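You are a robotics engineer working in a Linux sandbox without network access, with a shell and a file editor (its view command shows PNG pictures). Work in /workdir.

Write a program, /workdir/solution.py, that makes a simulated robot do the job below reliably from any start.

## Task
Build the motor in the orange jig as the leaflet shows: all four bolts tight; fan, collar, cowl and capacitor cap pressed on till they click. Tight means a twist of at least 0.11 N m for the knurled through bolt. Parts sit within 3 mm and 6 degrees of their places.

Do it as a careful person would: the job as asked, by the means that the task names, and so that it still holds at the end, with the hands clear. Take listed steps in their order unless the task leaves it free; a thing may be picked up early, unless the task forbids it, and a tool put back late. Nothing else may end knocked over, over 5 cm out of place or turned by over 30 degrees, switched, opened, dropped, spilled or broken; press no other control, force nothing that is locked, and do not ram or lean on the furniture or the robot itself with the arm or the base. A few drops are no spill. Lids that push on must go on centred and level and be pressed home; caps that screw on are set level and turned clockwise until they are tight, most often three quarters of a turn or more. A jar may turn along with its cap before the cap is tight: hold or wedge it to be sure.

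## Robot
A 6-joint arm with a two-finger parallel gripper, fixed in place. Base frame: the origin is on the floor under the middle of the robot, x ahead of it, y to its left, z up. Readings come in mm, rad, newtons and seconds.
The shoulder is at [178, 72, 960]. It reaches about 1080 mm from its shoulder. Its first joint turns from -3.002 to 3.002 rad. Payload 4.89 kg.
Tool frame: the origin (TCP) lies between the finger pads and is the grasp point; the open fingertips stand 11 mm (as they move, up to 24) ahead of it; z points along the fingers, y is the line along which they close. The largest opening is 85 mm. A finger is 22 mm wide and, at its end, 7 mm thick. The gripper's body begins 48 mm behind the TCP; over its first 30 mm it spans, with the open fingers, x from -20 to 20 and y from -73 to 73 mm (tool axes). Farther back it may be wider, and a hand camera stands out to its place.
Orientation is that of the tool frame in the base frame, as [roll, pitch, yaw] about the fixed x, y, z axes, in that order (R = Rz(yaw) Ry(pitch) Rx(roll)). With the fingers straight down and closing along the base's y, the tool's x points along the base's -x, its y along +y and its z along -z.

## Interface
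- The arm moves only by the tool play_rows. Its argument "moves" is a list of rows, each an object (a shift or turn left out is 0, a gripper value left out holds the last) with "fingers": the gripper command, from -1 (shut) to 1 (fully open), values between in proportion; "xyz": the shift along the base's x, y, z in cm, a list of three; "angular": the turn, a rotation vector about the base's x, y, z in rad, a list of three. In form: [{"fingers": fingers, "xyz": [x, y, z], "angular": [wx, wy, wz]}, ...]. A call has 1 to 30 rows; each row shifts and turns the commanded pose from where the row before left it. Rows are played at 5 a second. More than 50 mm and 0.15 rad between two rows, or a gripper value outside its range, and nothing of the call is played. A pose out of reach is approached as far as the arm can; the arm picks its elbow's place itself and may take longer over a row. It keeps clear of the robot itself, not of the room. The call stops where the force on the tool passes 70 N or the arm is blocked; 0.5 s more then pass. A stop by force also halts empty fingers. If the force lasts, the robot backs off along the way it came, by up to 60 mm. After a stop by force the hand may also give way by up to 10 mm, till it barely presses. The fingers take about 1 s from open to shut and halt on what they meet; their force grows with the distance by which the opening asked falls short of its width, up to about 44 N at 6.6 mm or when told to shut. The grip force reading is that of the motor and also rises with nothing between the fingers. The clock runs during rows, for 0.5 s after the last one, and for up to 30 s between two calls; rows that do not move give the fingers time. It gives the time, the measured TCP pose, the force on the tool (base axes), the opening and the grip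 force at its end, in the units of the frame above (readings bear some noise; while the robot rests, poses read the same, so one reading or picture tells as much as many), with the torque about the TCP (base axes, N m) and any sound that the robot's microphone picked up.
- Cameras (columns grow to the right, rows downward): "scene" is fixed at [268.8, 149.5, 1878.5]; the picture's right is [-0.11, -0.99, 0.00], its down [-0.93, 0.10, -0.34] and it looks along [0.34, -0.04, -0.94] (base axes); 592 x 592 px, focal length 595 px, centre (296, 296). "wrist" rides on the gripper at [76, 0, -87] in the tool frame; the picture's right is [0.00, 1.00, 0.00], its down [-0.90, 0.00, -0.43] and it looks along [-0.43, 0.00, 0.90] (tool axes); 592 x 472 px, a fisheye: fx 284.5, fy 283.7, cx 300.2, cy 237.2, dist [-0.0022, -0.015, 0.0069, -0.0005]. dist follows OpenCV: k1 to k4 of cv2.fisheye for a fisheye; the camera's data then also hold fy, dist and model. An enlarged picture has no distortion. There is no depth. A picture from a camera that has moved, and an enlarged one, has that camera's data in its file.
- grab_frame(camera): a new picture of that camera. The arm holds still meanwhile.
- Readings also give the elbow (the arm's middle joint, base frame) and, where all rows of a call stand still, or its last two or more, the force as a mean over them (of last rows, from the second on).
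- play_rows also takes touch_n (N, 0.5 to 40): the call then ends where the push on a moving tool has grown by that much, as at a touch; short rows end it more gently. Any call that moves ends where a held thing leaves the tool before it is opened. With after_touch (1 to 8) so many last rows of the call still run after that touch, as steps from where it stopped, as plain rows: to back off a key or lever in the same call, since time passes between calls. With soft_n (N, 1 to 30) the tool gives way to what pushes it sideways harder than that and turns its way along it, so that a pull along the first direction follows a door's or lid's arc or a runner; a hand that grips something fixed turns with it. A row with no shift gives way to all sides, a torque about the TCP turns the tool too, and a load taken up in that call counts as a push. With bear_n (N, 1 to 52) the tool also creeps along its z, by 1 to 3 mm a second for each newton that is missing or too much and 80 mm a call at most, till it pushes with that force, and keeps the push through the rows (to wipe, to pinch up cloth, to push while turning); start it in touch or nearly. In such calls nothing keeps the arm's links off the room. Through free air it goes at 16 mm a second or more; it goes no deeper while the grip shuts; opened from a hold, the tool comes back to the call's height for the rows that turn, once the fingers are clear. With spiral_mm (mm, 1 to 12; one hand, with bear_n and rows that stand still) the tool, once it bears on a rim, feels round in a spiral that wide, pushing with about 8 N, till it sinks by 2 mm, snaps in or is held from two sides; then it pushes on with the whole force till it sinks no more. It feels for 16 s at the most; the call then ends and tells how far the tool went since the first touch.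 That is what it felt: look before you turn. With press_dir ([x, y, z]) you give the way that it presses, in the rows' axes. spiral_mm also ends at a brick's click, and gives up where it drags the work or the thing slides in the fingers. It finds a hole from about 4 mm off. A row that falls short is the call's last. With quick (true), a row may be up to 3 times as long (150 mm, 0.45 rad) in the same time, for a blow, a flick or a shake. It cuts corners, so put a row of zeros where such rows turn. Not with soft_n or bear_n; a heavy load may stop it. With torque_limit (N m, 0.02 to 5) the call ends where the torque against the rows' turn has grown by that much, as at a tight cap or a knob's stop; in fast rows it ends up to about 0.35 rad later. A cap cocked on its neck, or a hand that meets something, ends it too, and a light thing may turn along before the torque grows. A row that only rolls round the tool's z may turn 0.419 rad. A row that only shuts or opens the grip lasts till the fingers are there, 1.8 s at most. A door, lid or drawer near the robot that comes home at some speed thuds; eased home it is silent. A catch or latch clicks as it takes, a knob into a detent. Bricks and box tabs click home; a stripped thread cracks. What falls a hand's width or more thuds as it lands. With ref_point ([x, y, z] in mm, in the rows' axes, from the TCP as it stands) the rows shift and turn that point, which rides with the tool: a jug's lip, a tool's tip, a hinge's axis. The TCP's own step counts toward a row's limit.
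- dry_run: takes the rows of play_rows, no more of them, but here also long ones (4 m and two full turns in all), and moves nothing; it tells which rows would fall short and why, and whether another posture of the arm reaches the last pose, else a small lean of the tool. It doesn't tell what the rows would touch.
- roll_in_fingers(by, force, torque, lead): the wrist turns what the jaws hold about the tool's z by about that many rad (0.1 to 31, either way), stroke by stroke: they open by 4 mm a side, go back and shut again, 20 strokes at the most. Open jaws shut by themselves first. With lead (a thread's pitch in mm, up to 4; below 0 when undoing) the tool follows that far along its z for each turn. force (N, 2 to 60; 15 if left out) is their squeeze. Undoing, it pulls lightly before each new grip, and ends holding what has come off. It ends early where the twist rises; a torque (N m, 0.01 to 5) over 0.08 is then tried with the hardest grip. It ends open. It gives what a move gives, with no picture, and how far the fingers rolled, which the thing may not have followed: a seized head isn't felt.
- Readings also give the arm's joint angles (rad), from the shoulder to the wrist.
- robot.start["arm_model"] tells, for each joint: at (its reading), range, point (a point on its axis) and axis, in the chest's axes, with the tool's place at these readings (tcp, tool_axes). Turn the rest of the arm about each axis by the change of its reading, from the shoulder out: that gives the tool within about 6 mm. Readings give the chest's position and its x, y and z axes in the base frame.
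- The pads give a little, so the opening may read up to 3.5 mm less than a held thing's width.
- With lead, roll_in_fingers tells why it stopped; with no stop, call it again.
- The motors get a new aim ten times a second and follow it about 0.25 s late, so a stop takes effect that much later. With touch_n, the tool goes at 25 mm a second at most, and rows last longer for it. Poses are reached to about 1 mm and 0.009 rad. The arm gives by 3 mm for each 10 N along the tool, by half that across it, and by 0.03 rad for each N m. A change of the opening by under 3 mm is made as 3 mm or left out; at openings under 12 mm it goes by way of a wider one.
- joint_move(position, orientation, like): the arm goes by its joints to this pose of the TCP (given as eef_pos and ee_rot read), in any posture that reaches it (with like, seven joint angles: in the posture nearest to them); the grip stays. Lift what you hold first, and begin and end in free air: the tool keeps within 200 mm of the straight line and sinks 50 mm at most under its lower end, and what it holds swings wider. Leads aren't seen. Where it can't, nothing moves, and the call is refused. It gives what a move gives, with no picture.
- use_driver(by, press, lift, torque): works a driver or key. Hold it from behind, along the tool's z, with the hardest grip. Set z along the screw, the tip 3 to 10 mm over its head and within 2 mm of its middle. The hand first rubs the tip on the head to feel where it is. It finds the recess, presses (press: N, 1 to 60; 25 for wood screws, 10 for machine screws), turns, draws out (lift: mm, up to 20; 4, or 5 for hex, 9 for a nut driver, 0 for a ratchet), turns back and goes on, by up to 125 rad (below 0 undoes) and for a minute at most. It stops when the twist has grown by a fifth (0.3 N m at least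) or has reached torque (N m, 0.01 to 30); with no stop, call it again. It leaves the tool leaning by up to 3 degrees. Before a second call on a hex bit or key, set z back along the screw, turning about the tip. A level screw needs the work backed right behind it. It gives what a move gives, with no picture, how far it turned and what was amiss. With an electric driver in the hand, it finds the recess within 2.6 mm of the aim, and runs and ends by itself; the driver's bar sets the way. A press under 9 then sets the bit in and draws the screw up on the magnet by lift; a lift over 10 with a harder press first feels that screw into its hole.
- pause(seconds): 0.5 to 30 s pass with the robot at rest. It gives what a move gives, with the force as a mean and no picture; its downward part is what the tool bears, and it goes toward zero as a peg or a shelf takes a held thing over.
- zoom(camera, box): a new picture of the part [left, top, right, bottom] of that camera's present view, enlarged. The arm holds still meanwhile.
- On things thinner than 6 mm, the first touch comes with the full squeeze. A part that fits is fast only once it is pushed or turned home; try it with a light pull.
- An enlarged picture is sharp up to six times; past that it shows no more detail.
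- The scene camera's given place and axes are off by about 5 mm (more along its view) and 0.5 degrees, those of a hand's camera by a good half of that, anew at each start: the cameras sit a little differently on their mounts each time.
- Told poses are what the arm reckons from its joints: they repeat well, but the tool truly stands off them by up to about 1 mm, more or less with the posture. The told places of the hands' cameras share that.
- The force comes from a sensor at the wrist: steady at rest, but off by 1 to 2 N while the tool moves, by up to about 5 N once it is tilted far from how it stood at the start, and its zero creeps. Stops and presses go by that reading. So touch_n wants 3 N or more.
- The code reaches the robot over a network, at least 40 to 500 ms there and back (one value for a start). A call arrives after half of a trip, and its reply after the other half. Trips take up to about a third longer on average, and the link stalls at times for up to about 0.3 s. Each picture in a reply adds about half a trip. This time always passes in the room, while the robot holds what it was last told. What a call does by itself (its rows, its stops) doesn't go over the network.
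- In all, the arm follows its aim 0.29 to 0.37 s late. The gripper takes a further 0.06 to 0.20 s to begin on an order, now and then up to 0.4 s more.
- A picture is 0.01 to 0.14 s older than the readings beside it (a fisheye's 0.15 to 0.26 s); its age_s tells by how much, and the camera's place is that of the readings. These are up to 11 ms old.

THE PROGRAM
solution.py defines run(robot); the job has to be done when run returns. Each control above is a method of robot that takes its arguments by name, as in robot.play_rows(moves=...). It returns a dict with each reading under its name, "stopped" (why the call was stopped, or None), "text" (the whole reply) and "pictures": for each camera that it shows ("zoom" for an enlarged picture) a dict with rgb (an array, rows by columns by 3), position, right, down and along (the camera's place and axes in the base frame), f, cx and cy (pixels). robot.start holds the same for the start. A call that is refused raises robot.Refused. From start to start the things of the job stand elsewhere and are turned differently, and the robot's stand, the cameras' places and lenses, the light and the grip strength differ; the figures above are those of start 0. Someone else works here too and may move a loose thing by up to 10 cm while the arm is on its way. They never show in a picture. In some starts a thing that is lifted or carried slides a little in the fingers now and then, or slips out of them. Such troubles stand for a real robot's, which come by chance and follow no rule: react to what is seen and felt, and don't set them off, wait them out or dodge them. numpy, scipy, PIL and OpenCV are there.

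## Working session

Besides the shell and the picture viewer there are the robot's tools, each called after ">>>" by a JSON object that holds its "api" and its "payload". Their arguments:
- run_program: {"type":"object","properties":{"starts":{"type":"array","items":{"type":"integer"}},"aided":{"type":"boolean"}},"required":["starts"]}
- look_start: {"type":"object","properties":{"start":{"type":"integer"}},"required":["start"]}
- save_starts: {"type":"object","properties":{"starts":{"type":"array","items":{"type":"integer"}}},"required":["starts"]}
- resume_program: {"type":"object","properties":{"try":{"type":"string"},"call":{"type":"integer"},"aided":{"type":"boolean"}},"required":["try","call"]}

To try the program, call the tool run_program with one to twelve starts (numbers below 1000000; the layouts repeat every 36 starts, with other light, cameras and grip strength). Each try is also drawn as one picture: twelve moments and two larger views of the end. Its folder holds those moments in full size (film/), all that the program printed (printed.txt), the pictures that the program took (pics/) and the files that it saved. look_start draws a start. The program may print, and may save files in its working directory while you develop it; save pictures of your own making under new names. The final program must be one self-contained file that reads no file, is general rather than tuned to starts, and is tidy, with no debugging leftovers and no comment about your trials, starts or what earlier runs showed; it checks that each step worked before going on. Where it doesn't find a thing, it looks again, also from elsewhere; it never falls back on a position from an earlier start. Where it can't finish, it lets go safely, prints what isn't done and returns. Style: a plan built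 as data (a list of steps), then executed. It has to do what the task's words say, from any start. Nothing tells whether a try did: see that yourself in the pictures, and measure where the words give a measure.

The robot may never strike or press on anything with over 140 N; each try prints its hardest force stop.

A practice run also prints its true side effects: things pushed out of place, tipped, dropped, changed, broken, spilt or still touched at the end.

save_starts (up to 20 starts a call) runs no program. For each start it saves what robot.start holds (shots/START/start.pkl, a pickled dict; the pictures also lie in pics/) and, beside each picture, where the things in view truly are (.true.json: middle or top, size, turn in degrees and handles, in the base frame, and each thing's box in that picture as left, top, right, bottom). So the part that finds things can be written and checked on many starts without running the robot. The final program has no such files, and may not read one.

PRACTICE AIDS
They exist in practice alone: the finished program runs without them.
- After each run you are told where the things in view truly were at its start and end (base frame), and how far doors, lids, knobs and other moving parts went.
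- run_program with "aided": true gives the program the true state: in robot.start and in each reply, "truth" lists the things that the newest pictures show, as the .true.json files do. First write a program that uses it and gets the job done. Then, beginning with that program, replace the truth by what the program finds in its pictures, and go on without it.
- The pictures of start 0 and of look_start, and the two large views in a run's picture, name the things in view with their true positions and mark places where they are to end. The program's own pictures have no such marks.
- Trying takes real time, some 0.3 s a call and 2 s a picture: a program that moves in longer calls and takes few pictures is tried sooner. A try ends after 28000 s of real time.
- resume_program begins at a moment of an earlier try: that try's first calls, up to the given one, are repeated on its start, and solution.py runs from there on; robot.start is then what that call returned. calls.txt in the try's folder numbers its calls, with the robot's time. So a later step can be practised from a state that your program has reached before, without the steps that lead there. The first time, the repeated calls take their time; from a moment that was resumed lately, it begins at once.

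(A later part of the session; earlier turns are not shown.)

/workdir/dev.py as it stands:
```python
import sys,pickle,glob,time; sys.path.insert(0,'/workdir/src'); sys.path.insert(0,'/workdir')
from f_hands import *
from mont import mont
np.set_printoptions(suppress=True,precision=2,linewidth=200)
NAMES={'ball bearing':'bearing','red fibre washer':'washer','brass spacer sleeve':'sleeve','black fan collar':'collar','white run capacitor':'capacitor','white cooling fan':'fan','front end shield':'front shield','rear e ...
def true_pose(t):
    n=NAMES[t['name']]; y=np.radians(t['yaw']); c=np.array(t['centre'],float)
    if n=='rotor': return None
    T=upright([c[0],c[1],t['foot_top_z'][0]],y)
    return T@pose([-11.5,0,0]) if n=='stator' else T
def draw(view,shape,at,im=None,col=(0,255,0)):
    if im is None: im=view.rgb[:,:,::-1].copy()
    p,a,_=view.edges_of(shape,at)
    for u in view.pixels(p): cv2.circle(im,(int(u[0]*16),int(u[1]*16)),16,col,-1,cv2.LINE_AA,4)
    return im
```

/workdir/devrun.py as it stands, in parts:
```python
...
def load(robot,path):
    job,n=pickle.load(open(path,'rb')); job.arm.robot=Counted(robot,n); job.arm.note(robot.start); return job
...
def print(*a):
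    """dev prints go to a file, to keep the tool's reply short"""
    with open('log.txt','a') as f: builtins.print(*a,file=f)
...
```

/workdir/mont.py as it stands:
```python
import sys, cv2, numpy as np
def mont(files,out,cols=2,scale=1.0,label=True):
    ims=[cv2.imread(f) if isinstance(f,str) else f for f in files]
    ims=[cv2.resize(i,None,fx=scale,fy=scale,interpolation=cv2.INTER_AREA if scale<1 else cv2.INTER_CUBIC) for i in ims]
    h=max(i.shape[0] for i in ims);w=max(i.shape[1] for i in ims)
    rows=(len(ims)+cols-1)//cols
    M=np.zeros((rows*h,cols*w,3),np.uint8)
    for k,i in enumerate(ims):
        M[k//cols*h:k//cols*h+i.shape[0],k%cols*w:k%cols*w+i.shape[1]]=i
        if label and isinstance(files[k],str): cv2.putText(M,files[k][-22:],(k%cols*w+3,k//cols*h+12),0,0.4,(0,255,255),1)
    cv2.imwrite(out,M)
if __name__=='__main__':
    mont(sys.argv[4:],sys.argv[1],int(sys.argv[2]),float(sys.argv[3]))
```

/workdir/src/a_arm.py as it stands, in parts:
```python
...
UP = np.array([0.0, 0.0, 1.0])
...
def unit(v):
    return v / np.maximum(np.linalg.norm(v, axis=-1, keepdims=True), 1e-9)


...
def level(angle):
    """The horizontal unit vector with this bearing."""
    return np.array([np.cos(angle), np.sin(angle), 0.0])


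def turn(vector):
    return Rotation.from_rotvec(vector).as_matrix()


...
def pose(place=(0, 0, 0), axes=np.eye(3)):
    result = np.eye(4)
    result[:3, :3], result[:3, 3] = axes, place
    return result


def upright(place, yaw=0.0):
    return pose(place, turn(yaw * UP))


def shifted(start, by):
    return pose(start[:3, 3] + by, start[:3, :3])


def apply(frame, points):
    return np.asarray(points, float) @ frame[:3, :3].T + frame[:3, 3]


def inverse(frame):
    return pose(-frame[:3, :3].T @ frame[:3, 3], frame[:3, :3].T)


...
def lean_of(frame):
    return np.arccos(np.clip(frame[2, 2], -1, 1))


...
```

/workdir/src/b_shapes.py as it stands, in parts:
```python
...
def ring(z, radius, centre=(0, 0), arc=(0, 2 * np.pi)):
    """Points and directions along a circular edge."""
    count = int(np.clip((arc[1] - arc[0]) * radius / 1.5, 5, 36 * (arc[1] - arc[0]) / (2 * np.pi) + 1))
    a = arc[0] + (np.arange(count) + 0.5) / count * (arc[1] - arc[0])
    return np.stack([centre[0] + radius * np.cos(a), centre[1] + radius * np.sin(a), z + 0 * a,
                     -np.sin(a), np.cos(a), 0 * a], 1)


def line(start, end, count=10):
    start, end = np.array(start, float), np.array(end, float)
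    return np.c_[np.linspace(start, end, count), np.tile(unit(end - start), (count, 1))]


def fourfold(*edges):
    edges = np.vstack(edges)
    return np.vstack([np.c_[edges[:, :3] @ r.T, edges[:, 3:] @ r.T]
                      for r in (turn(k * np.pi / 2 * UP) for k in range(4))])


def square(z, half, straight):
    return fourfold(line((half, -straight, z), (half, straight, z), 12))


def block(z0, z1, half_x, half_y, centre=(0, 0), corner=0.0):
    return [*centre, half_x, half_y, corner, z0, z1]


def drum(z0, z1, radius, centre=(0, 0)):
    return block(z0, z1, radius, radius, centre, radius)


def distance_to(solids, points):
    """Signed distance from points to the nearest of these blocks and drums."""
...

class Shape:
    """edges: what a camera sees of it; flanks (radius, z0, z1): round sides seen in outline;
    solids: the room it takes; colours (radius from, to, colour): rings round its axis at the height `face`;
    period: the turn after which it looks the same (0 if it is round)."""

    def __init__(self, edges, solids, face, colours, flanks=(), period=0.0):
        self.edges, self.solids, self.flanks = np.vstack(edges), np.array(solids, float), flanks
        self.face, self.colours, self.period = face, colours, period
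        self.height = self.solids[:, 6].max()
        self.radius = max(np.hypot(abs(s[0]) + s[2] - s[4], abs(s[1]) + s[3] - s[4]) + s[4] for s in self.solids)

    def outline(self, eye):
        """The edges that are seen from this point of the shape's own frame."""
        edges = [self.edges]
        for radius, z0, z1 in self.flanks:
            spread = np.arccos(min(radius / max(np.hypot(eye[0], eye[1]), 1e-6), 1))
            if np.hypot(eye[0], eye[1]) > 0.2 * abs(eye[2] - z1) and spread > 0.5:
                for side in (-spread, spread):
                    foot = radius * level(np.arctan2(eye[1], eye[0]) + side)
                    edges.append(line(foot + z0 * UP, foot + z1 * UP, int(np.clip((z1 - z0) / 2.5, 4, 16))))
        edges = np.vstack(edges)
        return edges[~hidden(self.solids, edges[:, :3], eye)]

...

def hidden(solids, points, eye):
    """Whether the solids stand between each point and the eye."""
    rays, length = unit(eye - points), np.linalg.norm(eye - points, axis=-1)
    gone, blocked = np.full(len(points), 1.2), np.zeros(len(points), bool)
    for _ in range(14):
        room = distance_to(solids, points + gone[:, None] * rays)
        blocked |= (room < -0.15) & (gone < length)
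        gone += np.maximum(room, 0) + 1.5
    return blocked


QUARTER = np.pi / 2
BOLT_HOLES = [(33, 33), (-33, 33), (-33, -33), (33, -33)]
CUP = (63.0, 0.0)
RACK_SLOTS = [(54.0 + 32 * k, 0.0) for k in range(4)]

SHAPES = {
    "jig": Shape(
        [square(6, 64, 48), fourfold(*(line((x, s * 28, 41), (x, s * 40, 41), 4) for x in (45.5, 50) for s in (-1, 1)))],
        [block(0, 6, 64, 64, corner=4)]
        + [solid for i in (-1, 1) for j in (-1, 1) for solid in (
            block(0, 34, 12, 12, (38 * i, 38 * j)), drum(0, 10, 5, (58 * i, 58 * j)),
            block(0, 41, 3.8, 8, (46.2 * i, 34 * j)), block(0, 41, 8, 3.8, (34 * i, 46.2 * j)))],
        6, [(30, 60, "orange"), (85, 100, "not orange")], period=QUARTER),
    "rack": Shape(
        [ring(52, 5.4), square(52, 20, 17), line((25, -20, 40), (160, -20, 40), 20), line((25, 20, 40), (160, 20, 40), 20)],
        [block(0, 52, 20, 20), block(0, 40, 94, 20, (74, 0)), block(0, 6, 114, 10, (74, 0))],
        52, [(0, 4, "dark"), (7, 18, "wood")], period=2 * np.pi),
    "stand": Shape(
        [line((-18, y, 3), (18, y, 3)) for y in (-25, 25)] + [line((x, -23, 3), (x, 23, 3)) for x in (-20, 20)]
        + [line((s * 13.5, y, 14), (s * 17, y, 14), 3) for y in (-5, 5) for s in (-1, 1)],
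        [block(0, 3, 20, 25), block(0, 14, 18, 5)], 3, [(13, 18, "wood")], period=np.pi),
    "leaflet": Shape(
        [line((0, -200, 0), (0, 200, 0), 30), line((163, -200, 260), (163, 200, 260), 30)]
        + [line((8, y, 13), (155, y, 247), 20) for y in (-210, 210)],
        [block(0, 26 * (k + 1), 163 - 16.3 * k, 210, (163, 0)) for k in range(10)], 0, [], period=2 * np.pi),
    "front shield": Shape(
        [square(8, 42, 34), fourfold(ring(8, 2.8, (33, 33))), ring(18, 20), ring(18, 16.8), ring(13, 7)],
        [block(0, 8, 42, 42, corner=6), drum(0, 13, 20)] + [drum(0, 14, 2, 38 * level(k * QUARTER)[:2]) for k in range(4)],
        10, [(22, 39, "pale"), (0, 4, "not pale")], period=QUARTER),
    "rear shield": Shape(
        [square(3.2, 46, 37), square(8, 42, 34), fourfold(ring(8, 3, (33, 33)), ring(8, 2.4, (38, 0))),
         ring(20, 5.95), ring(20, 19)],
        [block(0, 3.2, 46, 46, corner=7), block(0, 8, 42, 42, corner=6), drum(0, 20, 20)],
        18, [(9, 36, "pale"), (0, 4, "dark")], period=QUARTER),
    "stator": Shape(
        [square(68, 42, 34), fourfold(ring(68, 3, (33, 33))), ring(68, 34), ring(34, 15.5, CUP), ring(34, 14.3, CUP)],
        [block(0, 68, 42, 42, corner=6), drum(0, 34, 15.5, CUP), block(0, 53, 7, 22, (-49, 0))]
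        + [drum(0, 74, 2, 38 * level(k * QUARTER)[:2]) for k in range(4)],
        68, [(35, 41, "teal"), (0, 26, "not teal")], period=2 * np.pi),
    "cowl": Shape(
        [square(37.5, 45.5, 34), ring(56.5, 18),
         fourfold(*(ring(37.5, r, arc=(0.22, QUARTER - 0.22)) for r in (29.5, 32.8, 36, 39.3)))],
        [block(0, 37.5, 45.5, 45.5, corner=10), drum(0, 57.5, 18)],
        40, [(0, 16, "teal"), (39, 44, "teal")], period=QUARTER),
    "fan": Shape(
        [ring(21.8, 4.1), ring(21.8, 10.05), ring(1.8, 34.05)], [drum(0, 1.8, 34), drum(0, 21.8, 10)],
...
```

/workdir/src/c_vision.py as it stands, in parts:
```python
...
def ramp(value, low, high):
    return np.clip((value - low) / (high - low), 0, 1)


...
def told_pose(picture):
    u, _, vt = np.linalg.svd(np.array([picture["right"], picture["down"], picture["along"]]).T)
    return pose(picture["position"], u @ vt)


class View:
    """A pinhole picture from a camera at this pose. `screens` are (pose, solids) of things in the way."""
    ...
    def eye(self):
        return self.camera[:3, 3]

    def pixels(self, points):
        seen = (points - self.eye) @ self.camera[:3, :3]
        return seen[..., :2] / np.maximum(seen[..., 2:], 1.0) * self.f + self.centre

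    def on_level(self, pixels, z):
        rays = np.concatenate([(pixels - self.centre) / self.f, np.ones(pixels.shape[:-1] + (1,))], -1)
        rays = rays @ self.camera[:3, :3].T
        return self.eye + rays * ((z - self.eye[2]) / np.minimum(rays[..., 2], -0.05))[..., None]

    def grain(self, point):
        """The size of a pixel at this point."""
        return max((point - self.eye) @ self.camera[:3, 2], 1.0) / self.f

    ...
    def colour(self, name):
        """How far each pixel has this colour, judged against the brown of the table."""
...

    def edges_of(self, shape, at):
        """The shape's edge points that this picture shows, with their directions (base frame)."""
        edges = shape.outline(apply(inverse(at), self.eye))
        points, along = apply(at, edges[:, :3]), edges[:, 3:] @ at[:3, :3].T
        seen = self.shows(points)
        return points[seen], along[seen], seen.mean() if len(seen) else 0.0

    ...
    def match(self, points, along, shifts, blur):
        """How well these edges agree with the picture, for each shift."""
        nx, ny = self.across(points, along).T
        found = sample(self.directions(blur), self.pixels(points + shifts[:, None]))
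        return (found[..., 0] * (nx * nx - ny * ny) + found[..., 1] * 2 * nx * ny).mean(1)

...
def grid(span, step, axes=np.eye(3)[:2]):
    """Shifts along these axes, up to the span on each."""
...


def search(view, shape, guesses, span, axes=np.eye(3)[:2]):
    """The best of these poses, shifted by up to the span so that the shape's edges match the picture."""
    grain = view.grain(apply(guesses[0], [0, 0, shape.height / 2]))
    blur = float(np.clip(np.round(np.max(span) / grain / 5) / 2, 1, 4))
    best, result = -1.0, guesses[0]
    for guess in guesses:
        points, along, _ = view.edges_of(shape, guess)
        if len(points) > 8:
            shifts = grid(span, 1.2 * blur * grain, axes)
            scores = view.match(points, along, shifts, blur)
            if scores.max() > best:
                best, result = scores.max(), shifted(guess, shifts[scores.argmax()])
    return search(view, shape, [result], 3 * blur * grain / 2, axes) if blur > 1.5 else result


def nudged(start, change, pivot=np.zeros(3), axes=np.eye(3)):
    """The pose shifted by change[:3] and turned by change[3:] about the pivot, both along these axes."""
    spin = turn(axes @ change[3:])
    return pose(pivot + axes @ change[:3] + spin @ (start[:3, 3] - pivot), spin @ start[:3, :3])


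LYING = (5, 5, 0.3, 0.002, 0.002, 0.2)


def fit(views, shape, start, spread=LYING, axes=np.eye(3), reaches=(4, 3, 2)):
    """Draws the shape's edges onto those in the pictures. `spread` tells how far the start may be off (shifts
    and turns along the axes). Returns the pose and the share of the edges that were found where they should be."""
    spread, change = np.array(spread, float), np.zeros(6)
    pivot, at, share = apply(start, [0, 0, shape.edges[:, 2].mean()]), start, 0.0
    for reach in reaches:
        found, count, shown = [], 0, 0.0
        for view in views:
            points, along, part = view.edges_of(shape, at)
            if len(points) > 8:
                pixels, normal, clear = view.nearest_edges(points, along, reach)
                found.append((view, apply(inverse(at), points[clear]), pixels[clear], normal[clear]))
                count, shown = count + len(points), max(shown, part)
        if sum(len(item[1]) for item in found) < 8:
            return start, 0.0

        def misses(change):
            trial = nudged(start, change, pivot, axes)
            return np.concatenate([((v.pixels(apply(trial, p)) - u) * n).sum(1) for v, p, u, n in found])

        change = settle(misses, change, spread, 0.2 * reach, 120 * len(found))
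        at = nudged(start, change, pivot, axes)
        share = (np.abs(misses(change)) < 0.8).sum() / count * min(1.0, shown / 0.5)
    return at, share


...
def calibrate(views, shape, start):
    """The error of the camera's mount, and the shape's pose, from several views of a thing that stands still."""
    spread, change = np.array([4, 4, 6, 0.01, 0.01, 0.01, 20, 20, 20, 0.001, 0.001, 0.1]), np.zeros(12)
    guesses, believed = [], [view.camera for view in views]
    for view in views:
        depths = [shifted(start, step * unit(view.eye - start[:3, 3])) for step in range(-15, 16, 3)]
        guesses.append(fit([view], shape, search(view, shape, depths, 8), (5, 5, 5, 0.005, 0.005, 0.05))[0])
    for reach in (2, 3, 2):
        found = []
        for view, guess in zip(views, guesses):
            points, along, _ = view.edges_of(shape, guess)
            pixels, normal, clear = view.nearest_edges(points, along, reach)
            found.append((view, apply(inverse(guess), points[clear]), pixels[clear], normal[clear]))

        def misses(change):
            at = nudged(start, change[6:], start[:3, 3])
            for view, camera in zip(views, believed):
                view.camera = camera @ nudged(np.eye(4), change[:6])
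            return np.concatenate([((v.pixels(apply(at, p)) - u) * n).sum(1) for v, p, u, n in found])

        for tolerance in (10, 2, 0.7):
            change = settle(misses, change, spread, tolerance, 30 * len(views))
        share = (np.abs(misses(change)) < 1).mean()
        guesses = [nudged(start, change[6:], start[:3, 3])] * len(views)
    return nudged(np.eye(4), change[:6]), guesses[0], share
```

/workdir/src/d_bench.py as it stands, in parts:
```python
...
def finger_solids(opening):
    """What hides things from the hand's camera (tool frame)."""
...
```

View /tmp/m.png

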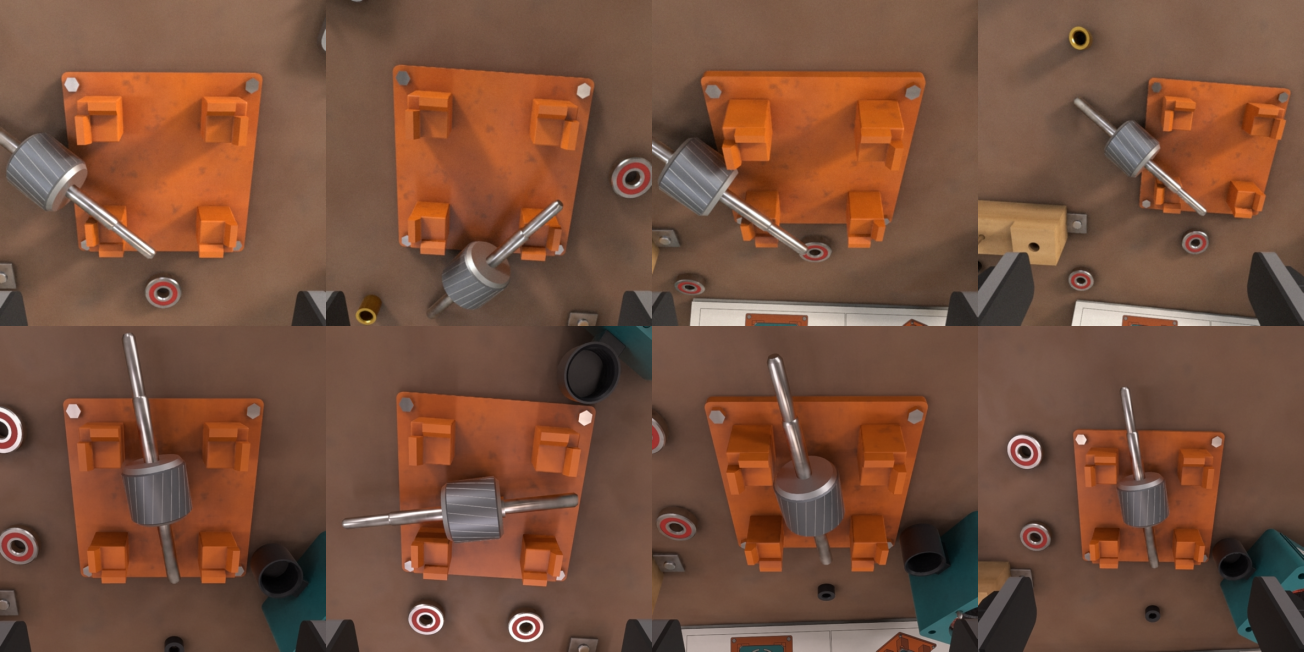

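```bash
cd /workdir && python3 - <<'E'
s=open('src/b_shapes.py').read()
a=s.index('class Shape:'); b=s.index('    def outline(self, eye):')
s=s[:a]+'''class Shape:
    """edges: what a camera sees of it; solids: the room it takes; colours (z, radius from, to, colour): rings
    round its axis; flanks (radius, z0, z1): round sides seen in outline; period: the turn after which it looks
    the same (0 if it is round); toppled (z, radius, slope, colours): its thickest place, the slope of its axis
    and the colours round that place when it lies on its side."""

    def __init__(self, edges, solids, colours, flanks=(), period=0.0, toppled=None):
        self.edges, self.solids, self.flanks = np.vstack(edges), np.array(solids, float), flanks
        self.colours, self.period, self.toppled = colours, period, toppled
        self.height = self.solids[:, 6].max()
        self.radius = max(np.hypot(abs(s[0]) + s[2] - s[4], abs(s[1]) + s[3] - s[4]) + s[4] for s in self.solids)

'''+s[b:]
a=s.index('def hidden('); b=s.index('QUARTER = ')
s=s[:a]+'''def hidden(solids, points, eye):
    """Whether the solids stand between each point and the eye."""
    solids, rays = np.asarray(solids, float), unit(eye - points)
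    low = np.r_[(solids[:, :2] - solids[:, 2:4]).min(0), solids[:, 5].min()]
    high = np.r_[(solids[:, :2] + solids[:, 2:4]).max(0), solids[:, 6].max()]
    crossings = np.sort([(corner - points) / (rays + 1e-9) for corner in (low, high)], 0)
    gone = np.maximum(crossings[0].max(1), 0) + 1.2
    leaves = np.minimum(crossings[1].min(1), np.linalg.norm(eye - points, axis=1))
    blocked = np.zeros(len(points), bool)
    for _ in range(14):
        going = np.flatnonzero((gone < leaves) & ~blocked)
        if not len(going):
            break
        room = distance_to(solids, points[going] + gone[going, None] * rays[going])
        blocked[going] = room < -0.15
        gone[going] += np.maximum(room, 0) + 1.5
    return blocked


'''+s[b:]
a=s.index('SHAPES = {')
s=s[:a]+'''SHAPES = {
    "jig": Shape(
        [square(6, 64, 48), fourfold(*(line((x, s * 28, 41), (x, s * 40, 41), 4) for x in (45.5, 50) for s in (-1, 1)))],
        [block(0, 6, 64, 64, corner=4)]
        + [solid for i in (-1, 1) for j in (-1, 1) for solid in (
            block(0, 34, 12, 12, (38 * i, 38 * j)), drum(0, 10, 5, (58 * i, 58 * j)),
            block(0, 41, 3.8, 8, (46.2 * i, 34 * j)), block(0, 41, 8, 3.8, (34 * i, 46.2 * j)))],
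        [(6, 30, 60, "orange"), (6, 88, 100, "not orange")], period=QUARTER),
    "rack": Shape(
        [ring(52, 5.4), square(52, 20, 17), line((25, -20, 40), (160, -20, 40), 20), line((25, 20, 40), (160, 20, 40), 20)],
        [block(0, 52, 20, 20), block(0, 40, 94, 20, (74, 0)), block(0, 6, 114, 10, (74, 0))],
        [(52, 0, 4, "dark"), (52, 7, 18, "wood")], period=2 * np.pi),
    "rest": Shape(
        [line((-18, y, 3), (18, y, 3)) for y in (-25, 25)] + [line((x, -23, 3), (x, 23, 3)) for x in (-20, 20)]
        + [line((s * 13.5, y, 14), (s * 17, y, 14), 3) for y in (-5, 5) for s in (-1, 1)],
        [block(0, 3, 20, 25), block(0, 14, 18, 5)], [(3, 13, 20, "wood"), (3, 33, 38, "not wood")], period=np.pi),
    "leaflet": Shape(
        [line((0, -200, 0), (0, 200, 0), 30), line((163, -200, 260), (163, 200, 260), 30)]
        + [line((8, y, 13), (155, y, 247), 20) for y in (-210, 210)],
        [block(0, 26 * (k + 1), 163 - 16.3 * k, 210, (163, 0)) for k in range(10)], [], period=2 * np.pi),
    "front shield": Shape(
        [square(8, 42, 34), fourfold(ring(8, 2.8, (33, 33))), ring(18, 20), ring(18, 16.8), ring(13, 7)],
        [block(0, 8, 42, 42, corner=6), drum(0, 13, 20)] + [drum(0, 14, 2, 38 * level(k * QUARTER)[:2]) for k in range(4)],
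        [(8, 24, 39, "pale"), (13, 0, 4, "not pale"), (8, 58, 66, "not pale")], period=QUARTER),
    "rear shield": Shape(
        [square(3.2, 46, 37), square(8, 42, 34), fourfold(ring(8, 3, (33, 33)), ring(8, 2.4, (38, 0))),
         ring(20, 5.95), ring(20, 19)],
        [block(0, 3.2, 46, 46, corner=7), block(0, 8, 42, 42, corner=6), drum(0, 20, 20)],
        [(8, 24, 39, "pale"), (20, 8, 17, "pale"), (20, 0, 4, "not pale"), (8, 62, 70, "not pale")], period=QUARTER),
    "stator": Shape(
        [square(68, 42, 34), fourfold(ring(68, 3, (33, 33))), ring(68, 34), ring(34, 15.5, CUP), ring(34, 14.3, CUP)],
        [block(0, 68, 42, 42, corner=6), drum(0, 34, 15.5, CUP), block(0, 53, 7, 22, (-49, 0))]
        + [drum(0, 74, 2, 38 * level(k * QUARTER)[:2]) for k in range(4)],
        [(68, 35, 41, "teal"), (66, 0, 30, "not teal")], period=2 * np.pi),
    "cowl": Shape(
        [square(37.5, 45.5, 34), ring(56.5, 18),
         fourfold(*(ring(37.5, r, arc=(0.22, QUARTER - 0.22)) for r in (29.5, 32.8, 36, 39.3)))],
        [block(0, 37.5, 45.5, 45.5, corner=10), drum(0, 57.5, 18)],
        [(57.5, 0, 16, "teal"), (37.5, 40, 45, "teal"), (37.5, 62, 70, "not teal")], period=QUARTER),
    "fan": Shape(
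        [ring(21.8, 4.1), ring(21.8, 10.05), ring(1.8, 34.05)], [drum(0, 1.8, 34), drum(0, 21.8, 10)],
        [(4, 14, 32, "pale"), (2, 37, 43, "not pale"), (21.8, 0, 3, "not pale")]),
    "rotor": Shape(
        [ring(z, r) for z, r in ((0, 3), (2.5, 4.75), (50.5, 18.3), (53, 20.4), (85.5, 20.4), (88, 18.3),
                                 (124.5, 4.75), (155.5, 3.85), (158, 2.2))],
        [drum(2.5, 124.5, 4.75), drum(53, 85.5, 20.4), drum(50.5, 88, 18.3), drum(2.5, 155.5, 3.85), drum(0, 158, 2.2)],
        [], [(4.75, 4, 45), (20.4, 55, 83), (4.75, 90, 123), (3.85, 128, 154)],
        toppled=(69, 20.4, 0.0, [(24, 0, 16, "grey"), (24, 31, 38, "not grey")])),
    "bearing": Shape(
        [ring(9, r) for r in (5.9, 7.62, 11.76, 14.2)], [drum(0, 9, 15)],
        [(9, 8.4, 11, "red"), (9, 12.6, 14.2, "not red"), (9, 0, 6.6, "not red")]),
    "washer": Shape(
        [ring(2, 5.3), ring(2, 12), ring(0, 12)], [drum(0, 2, 12)],
        [(2, 6.1, 7.4, "red"), (2, 8, 11, "red"), (2, 14, 17, "not red"), (2, 0, 3, "not red")]),
    "sleeve": Shape(
        [ring(19, 5.9), ring(19, 8.02), ring(0, 8)], [drum(0, 19, 8)],
        [(19, 6, 7.8, "brass"), (19, 0, 4, "dark"), (19, 14, 18, "not brass")], [(8, 2, 17)],
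        toppled=(9.5, 8, 0.0, [(8, 0, 7, "brass"), (8, 15, 19, "not brass")])),
    "collar": Shape(
        [ring(9, 4.92), ring(9, 8.52), ring(8.2, 4.1), ring(0, 8.5)], [drum(0, 9, 8.5)],
        [(9, 5, 7.8, "black"), (9, 0, 3.5, "dark"), (5, 12, 16, "not grey")], [(8.5, 1.5, 7.5)]),
    "cap": Shape(
        [ring(14.3, 12), ring(12.8, 13.5), ring(0, 13.5)], [drum(0, 12.8, 13.5), drum(0, 14.3, 12)],
        [(14.3, 0, 11, "black"), (7, 18, 22, "not grey")], [(13.5, 2, 11)]),
    "capacitor": Shape(
        [ring(55, 9.2), ring(53.5, 10.6), ring(48, 12.5), ring(42, 12.5), ring(34, 12.5), ring(0, 12.5)],
        [drum(0, 48, 12.5), drum(0, 53.5, 10.6), drum(0, 55, 9.2)],
        [(55, 0, 8, "grey"), (55, 19, 23, "not grey")], [(12.5, 4, 46)],
        toppled=(18, 12.5, 0.0, [(12.5, 0, 10, "grey"), (12.5, 22, 27, "not grey")])),
    "bolt": Shape(
        [ring(93.2, 6.6), ring(92.2, 7.4), ring(80.3, 7.4)],
        [drum(0, 81, 2.4), drum(80.3, 92.2, 7.4), drum(80.3, 93.2, 6.6)],
        [(93.2, 0, 5.5, "grey")], [(2.4, 3, 76), (7.4, 82, 91)],
        toppled=(86.5, 7.8, 0.062, [(8, 0, 5.5, "grey"), (8, 13, 17, "not grey")])),
}
'''
open('src/b_shapes.py','w').write(s)

s=open('src/c_vision.py').read()
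a=s.index('def search('); b=s.index('def nudged(')
s=s[:a]+'''def search(views, shape, guesses, span, axes=np.eye(3)[:2], keep=1):
    """The best of these poses, shifted by up to the span so that the shape's edges match the pictures."""
    grains = np.array([view.grain(apply(guesses[0], [0, 0, shape.height / 2])) for view in views])
    blur = float(np.clip(np.round(np.max(span) / grains.min() / 5) / 2, 1, 4))
    shifts, found = grid(span, 1.2 * blur * grains.min(), axes), []
    for guess in guesses:
        scores = np.zeros(len(shifts))
        for view in views:
            points, along, shown = view.edges_of(shape, guess)
            if len(points) > 8:
                scores += view.match(points, along, shifts, blur) * min(1.0, shown / 0.5)
        found.append((scores.max(), shifted(guess, shifts[scores.argmax()] * (scores.max() > 0))))
    best = [at for _, at in sorted(found, key=lambda item: -item[0])[:keep]]
    return [search(views, shape, [at], 1.5 * blur * grains.min(), axes)[0] for at in best] if blur > 1.5 else best


'''+s[b:]
s=s.replace("search(view, shape, depths, 8)","search([view], shape, depths, 8)[0]")
s=s.replace("LYING = (5, 5, 0.3, 0.002, 0.002, 0.2)\n\n\n","").replace("spread=LYING","spread")
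s=s.replace('''    def edges_of(self''','''    def spots(self, colours, foot, cell, count):
        """The likeliest places, at this level, for the middle of these rings of colour: (score, place)."""
        size = np.array(self.rgb.shape[1::-1]) - 1
        middle = self.on_level(size / 2, foot)
        half = int(min(np.abs(self.on_level(size * np.array([[0, 0], [0, 1], [1, 0], [1, 1]]), foot) - middle).max(), 420) / cell)
        corner, scores = middle - [half * cell, half * cell, 0], 1.0
        lens = np.array([[self.f, 0, self.centre[0]], [0, self.f, self.centre[1]], [0, 0, 1]]) @ self.camera[:3, :3].T
        for z, inner, outer, name in colours:
            warp = lens @ np.c_[[cell, 0, 0], [0, cell, 0], corner + z * UP - self.eye]
            plan = cv2.warpPerspective(self.colour(name), warp, (2 * half, 2 * half),
                                       flags=cv2.INTER_LINEAR | cv2.WARP_INVERSE_MAP)
            marks = cell * np.arange(-int(outer / cell) - 1, int(outer / cell) + 2)
            radius = np.hypot(*np.meshgrid(marks, marks))
            weights = ramp(radius, inner - cell / 2, inner + cell / 2) * ramp(radius, outer + cell / 2, outer - cell / 2)
            scores = scores * cv2.filter2D(plan, -1, weights / weights.sum())
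        rows, columns = np.nonzero((scores == cv2.dilate(scores, np.ones((15, 15)))) & (scores > 0.08))
        return [(scores[rows[k], columns[k]], corner + cell * np.array([columns[k], rows[k], 0]))
                for k in np.argsort(-scores[rows, columns])[:count]]

    def edges_of(self''')
open('src/c_vision.py','w').write(s)
E
cat > src/d_finder.py <<'E'
from d_bench import *  # dev

# ---------------------------------------------------------------- recognising things in pictures


def on_its_side(shape, place, bearing, slope=0.0):
    """The pose of a toppled thing whose thickest part rests on this place."""
    along, radius, own_slope, _ = shape.toppled
    axes = turn(bearing * UP) @ turn([0, QUARTER - own_slope - slope, 0])
    return pose(place + radius * UP - along * axes[:, 2], axes)


def freedom(shape, at, propped=False):
    """How far, and along which axes, a fit may move a resting thing; a propped one may lie higher and aslant."""
    if lean_of(at) < 0.8:
        return (5, 5, 0.4, 0.002, 0.002, 0.1 if shape.period else 1e-4), np.eye(3)
    along = unit(at[:3, 2] * [1, 1, 0])
    return (5, 5, 5 if propped else 0.03, 1e-4, 0.1 if propped else 3e-4, 0.1), np.c_[along, np.cross(UP, along), UP]


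def clearest(views, shape, at, count):
    """The views that show the most of a thing at this pose, and the finest."""
    middle = apply(at, [0, 0, shape.height / 2])
    merits = [view.edges_of(shape, at)[2] ** 2 * unit(view.eye - middle)[2] / view.grain(middle) for view in views]
    return [views[k] for k in np.argsort(merits)[::-1][:count] if merits[k] > 0.4 * max(merits) > 0]


def examine(views, kind, place, lying):
    """The pose of such a thing about this place that best explains the pictures, and how well it does."""
    shape, propped = SHAPES[kind], kind == "rotor"
    if lying:
        guesses = [on_its_side(shape, place, bearing) for bearing in np.arange(0, 2 * np.pi, 4 / shape.height)]
    else:
        guesses = [upright(place, yaw) for yaw in np.arange(0, shape.period or 1e-3, 4 / shape.radius)]
    views = clearest(views, shape, guesses[0], 3)
    if not views:
        return guesses[0], 0.0
    guesses = search(views[:1], shape, guesses, 7 if lying else 3 + shape.radius / 15, keep=3)
    if propped:
        sight = views[0].eye - place
        guesses = [nudged(guess, np.r_[lift / sight[2] * sight, 0, 0, 0], place)
                   for guess in guesses for lift in range(0, 45, 6)]
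        guesses = [nudged(guess, np.array([0, 0, 0, 0, slope, 0]), apply(guess, [0, 0, shape.toppled[0]]), freedom(shape, guess)[1])
                   for guess in guesses for slope in np.arange(-3, 4) * 0.1]
        guesses = search(views, shape, guesses, 3, keep=3)
    return max((fit(views, shape, guess, *freedom(shape, guess, propped)) for guess in guesses), key=lambda item: item[1])


def sightings(views, kind, foot, lying, allowed, count=5):
    """Where such a thing may be, best first: (merit, pose). `allowed` tells which places come into question."""
    shape, places = SHAPES[kind], []
    colours = shape.toppled[3] if lying else shape.colours
    cell = np.clip(max(outer for _, _, outer, _ in colours) / 18, 1, 3)
    for score, place in sorted((spot for view in views for spot in view.spots(colours, foot, cell, 12)), key=lambda s: -s[0]):
        if len(places) < count and allowed(place) and all(np.linalg.norm(place - other) > 10 * cell for _, other in places):
            places.append((score, place))
    found = [(score, *examine(views, kind, place, lying)) for score, place in places if score > 0.3 * places[0][0]]
    return sorted(((share * score ** 0.3, at, score, share) for score, at, share in found), key=lambda item: -item[0])
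E
cat > t7.py <<'E'
from dev import *
from d_finder import *
def loadset(s):
    D=pickle.load(open(f'data/s{s}.pkl','rb')); st=D['start']
    tool0=pose(st['eef_pos'],Rotation.from_euler('xyz',st['ee_rot']).as_matrix()); mount=inverse(tool0)@told_pose(st['pictures']['wrist'])
    mk=lambda p,m:View(p,p['tool']@m,[(p['tool'],finger_solids(85))])
    fix,J,q=calibrate([mk(p,mount) for p in D['log'] if p['tag']=='calib'],SHAPES['jig'],D['J']); mount=mount@fix
    return D,J,[mk(p,mount) for p in D['log'] if p['tag']=='survey']
if __name__=='__main__':
  for s in map(int,sys.argv[2:]):
    D,J,V=loadset(s); z=J[2,3]; Ji=inverse(J)
    def allowed(p):
        x,y,_=apply(Ji,p); return -245<x<330 and abs(y)<560
    for kind in (sys.argv[1].split(',') if sys.argv[1]!='all' else 'rack,stator,cowl,front shield,rear shield,fan,rotor,capacitor,bearing,washer,rest,sleeve,cap,collar'.split(',')):
        t0=time.time(); F=sightings(V,kind,z+(14 if kind=='washer' else 0),kind=='rotor',allowed); out=[]
        for m,at,sc,sh in F[:3]:
            c=apply(at,[11.5 if kind=='stator' else 0,0,SHAPES[kind].height/2]); t=min(D['truth'],key=lambda t:np.linalg.norm((c-t['centre'])[:2])); d=np.linalg.norm(c-t['centre'])
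            out.append('%.2f(c%.2f e%.2f %s)'%(m,sc,sh,('OK%.1f'%d if NAMES.get(t['name'])==kind and d<8 else NAMES.get(t['name'],t['name'])[:6] if d<35 else '%d,%d'%tuple(apply(Ji,c)[:2]))))
        print(s,kind.ljust(12),' '.join(out),'%.1fs'%(time.time()-t0))
E
sed -i 's/from f_hands import \*/from f_hands import */' dev.py; python3 t7.py all 3 13
```

```text
3 rack         0.79(c0.99 e0.79 89,-162) 0.53(c0.31 e0.75 89,-162) 0.34(c0.31 e0.49 89,-187) 4.7s
3 stator       0.52(c0.98 e0.52 OK1.0) 0.17(c0.31 e0.24 -39,146) 0.16(c0.32 e0.23 -13,44) 4.5s
3 cowl         0.78(c0.99 e0.78 OK0.7) 0.18(c0.32 e0.25 14,80) 0.5s
3 front shield 0.67(c1.00 e0.67 OK1.9) 0.35(c0.92 e0.36 rear s) 0.26(c0.37 e0.35 261,-72) 0.8s
3 rear shield  0.52(c0.96 e0.53 OK0.7) 0.47(c0.98 e0.47 front ) 0.17(c0.30 e0.24 277,203) 0.7s
3 fan          0.63(c0.70 e0.70 OK0.4) 0.24(c0.38 e0.32 276,203) 0.12(c0.40 e0.16 rear s) 0.2s
3 rotor        0.46(c0.94 e0.47 OK1.4) 0.27(c0.89 e0.27 6,93) 0.21(c0.80 e0.22 71,-45) 16.3s
3 capacitor    0.64(c1.00 e0.64 OK1.2) 0.23(c1.00 e0.23 146,-234) 0.20(c0.97 e0.20 79,-346) 0.5s
3 bearing      0.61(c0.88 e0.63 OK0.9) 0.44(c0.88 e0.45 OK0.8) 0.23(c0.57 e0.27 washer) 0.8s
3 washer       0.75(c0.97 e0.76 OK1.1) 0.7s
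3 rest         0.45(c0.87 e0.47 93,-162) 0.29(c0.78 e0.31 113,-301) 0.26(c0.95 e0.27 126,-122) 0.5s
3 sleeve       0.48(c1.00 e0.48 OK1.2) 0.16(c0.39 e0.21 sleeve) 0.15(c0.61 e0.18 sleeve) 0.6s
3 cap          0.58(c1.00 e0.58 157,-246) 0.35(c0.95 e0.35 4,71) 0.34(c0.93 e0.35 capaci) 0.5s
3 collar       0.37(c0.99 e0.37 36,143) 0.36(c1.00 e0.36 -3,72) 0.31(c0.98 e0.31 stator) 0.6s
13 rack         0.57(c0.97 e0.58 90,-161) 0.26(c0.57 e0.31 bolt) 0.25(c0.43 e0.33 bolt) 4.6s
13 stator       0.66(c0.98 e0.66 OK1.7) 0.11(c0.30 e0.15 265,558) 0.09(c0.30 e0.12 69,564) 3.7s
13 cowl         0.81(c0.97 e0.82 OK1.2) 0.26(c0.36 e0.35 stator) 0.16(c0.41 e0.21 23,226) 0.7s
13 front shield 0.68(c0.98 e0.68 OK1.3) 0.42(c0.89 e0.43 rear s) 0.29(c0.51 e0.35 261,239) 0.7s
13 rear shield  0.53(c0.97 e0.53 OK1.7) 0.43(c0.83 e0.45 front ) 0.21(c0.32 e0.29 259,249) 0.8s
13 fan          0.72(c0.68 e0.80 OK1.4) 0.29(c0.38 e0.38 242,252) 0.27(c0.37 e0.37 237,138) 0.2s
13 rotor        0.53(c0.94 e0.54 OK1.8) 0.25(c0.89 e0.26 90,274) 0.25(c0.72 e0.27 226,275) 14.9s
13 capacitor    0.71(c1.00 e0.71 OK2.1) 0.29(c0.97 e0.29 bolt) 0.29(c1.00 e0.29 126,-363) 0.5s
13 bearing      0.63(c0.92 e0.65 OK2.1) 0.61(c0.91 e0.63 OK2.4) 0.26(c0.58 e0.30 washer) 0.7s
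13 washer       0.83(c1.00 e0.83 OK1.1) 0.7s
13 rest         0.82(c0.69 e0.92 washer) 0.41(c0.81 e0.44 95,-167) 0.38(c0.74 e0.41 94,-300) 0.5s
13 sleeve       0.64(c0.97 e0.64 OK2.0) 0.22(c0.53 e0.26 sleeve) 0.6s
13 cap          0.81(c1.00 e0.81 138,-360) 0.56(c1.00 e0.56 capaci) 0.35(c0.97 e0.35 117,190) 0.5s
13 collar       0.76(c0.99 e0.76 OK1.8) 0.35(c0.97 e0.36 118,183) 0.35(c0.99 e0.35 stator) 0.6s
```

```bash
cd /workdir && cat > t8.py <<'E'
from t7 import *
import collections
K='stator,cowl,front shield,rear shield,fan,capacitor,bearing,washer,sleeve,cap,collar'.split(',')
R=collections.defaultdict(list)
for s in (2,3,6,9,11,13,16,17):
    D=pickle.load(open(f'data/s{s}.pkl','rb')); st=D['start']
    tool0=pose(st['eef_pos'],Rotation.from_euler('xyz',st['ee_rot']).as_matrix()); mount=inverse(tool0)@told_pose(st['pictures']['wrist'])
    mk=lambda p,m:View(p,p['tool']@m,[(p['tool'],finger_solids(85))])
    fix,J,q=calibrate([mk(p,mount) for p in D['log'] if p['tag']=='calib'],SHAPES['jig'],D['J']); mount=mount@fix; z=J[2,3]
    for p in D['log']:
        k0=NAMES.get(p['tag'])
        if k0 not in K: continue
        v=mk(p,mount); t=min((t for t in D['truth'] if t['name']==p['tag']),key=lambda t:np.linalg.norm(np.array(t['centre'])-p['P'])); T=true_pose(t)
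        for k in K:
            if not .5<SHAPES[k].radius/SHAPES[k0].radius<2: continue
            foot=z+(14 if k=='washer' else 0); top=apply(T,[0,0,SHAPES[k0].colours[0][0]])
            place=v.on_level(v.pixels(top),foot+SHAPES[k].colours[0][0]); place[2]=foot
            R[k,k0].append(examine([v],k,place,False)[1])
    print(s,'grain',round(v.grain(T[:3,3]),2),end='; ')
print()
for k in K: print(k.ljust(13),'true',np.sort(R[k,k])[[0,1,-1]],'| wrong max',{k0:round(float(max(R[k,k0])),2) for k0 in K if k0!=k and R[k,k0] and max(R[k,k0])>.33})
E
python3 t8.py
```

```text
2 grain 0.21; 3 grain 0.13; 6 grain 0.14; 9 grain 0.22; 11 grain 0.21; 13 grain 0.22; 16 grain 0.13; 17 grain 0.13; 
stator        true [0.74 0.79 0.96] | wrong max {'cowl': 0.37}
cowl          true [0.75 0.87 0.97] | wrong max {'stator': 0.49}
front shield  true [0.71 0.84 0.98] | wrong max {'stator': 0.4, 'rear shield': 0.59}
rear shield   true [0.68 0.78 0.97] | wrong max {'stator': 0.4, 'front shield': 0.43}
fan           true [0.8  0.81 0.96] | wrong max {'cowl': 0.36}
capacitor     true [0.78 0.8  0.89] | wrong max {'bearing': 0.39}
bearing       true [0.62 0.9  1.  ] | wrong max {'capacitor': 0.33}
washer        true [0.69 0.7  0.84] | wrong max {'collar': 0.39}
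sleeve        true [0.84 0.91 0.97] | wrong max {'collar': 0.49}Traceback (most recent call last):
  File "/workdir/t8.py", line 21, in <module>
    for k in K: print(k.ljust(13),'true',np.sort(R[k,k])[[0,1,-1]],'| wrong max',{k0:round(float(max(R[k,k0])),2) for k0 in K if k0!=k and R[k,k0] and max(R[k,k0])>.33})
                                         ~~~~~~~~~~~~~~~^^^^^^^^^^
IndexError: index 0 is out of bounds for axis 0 with size 0
```

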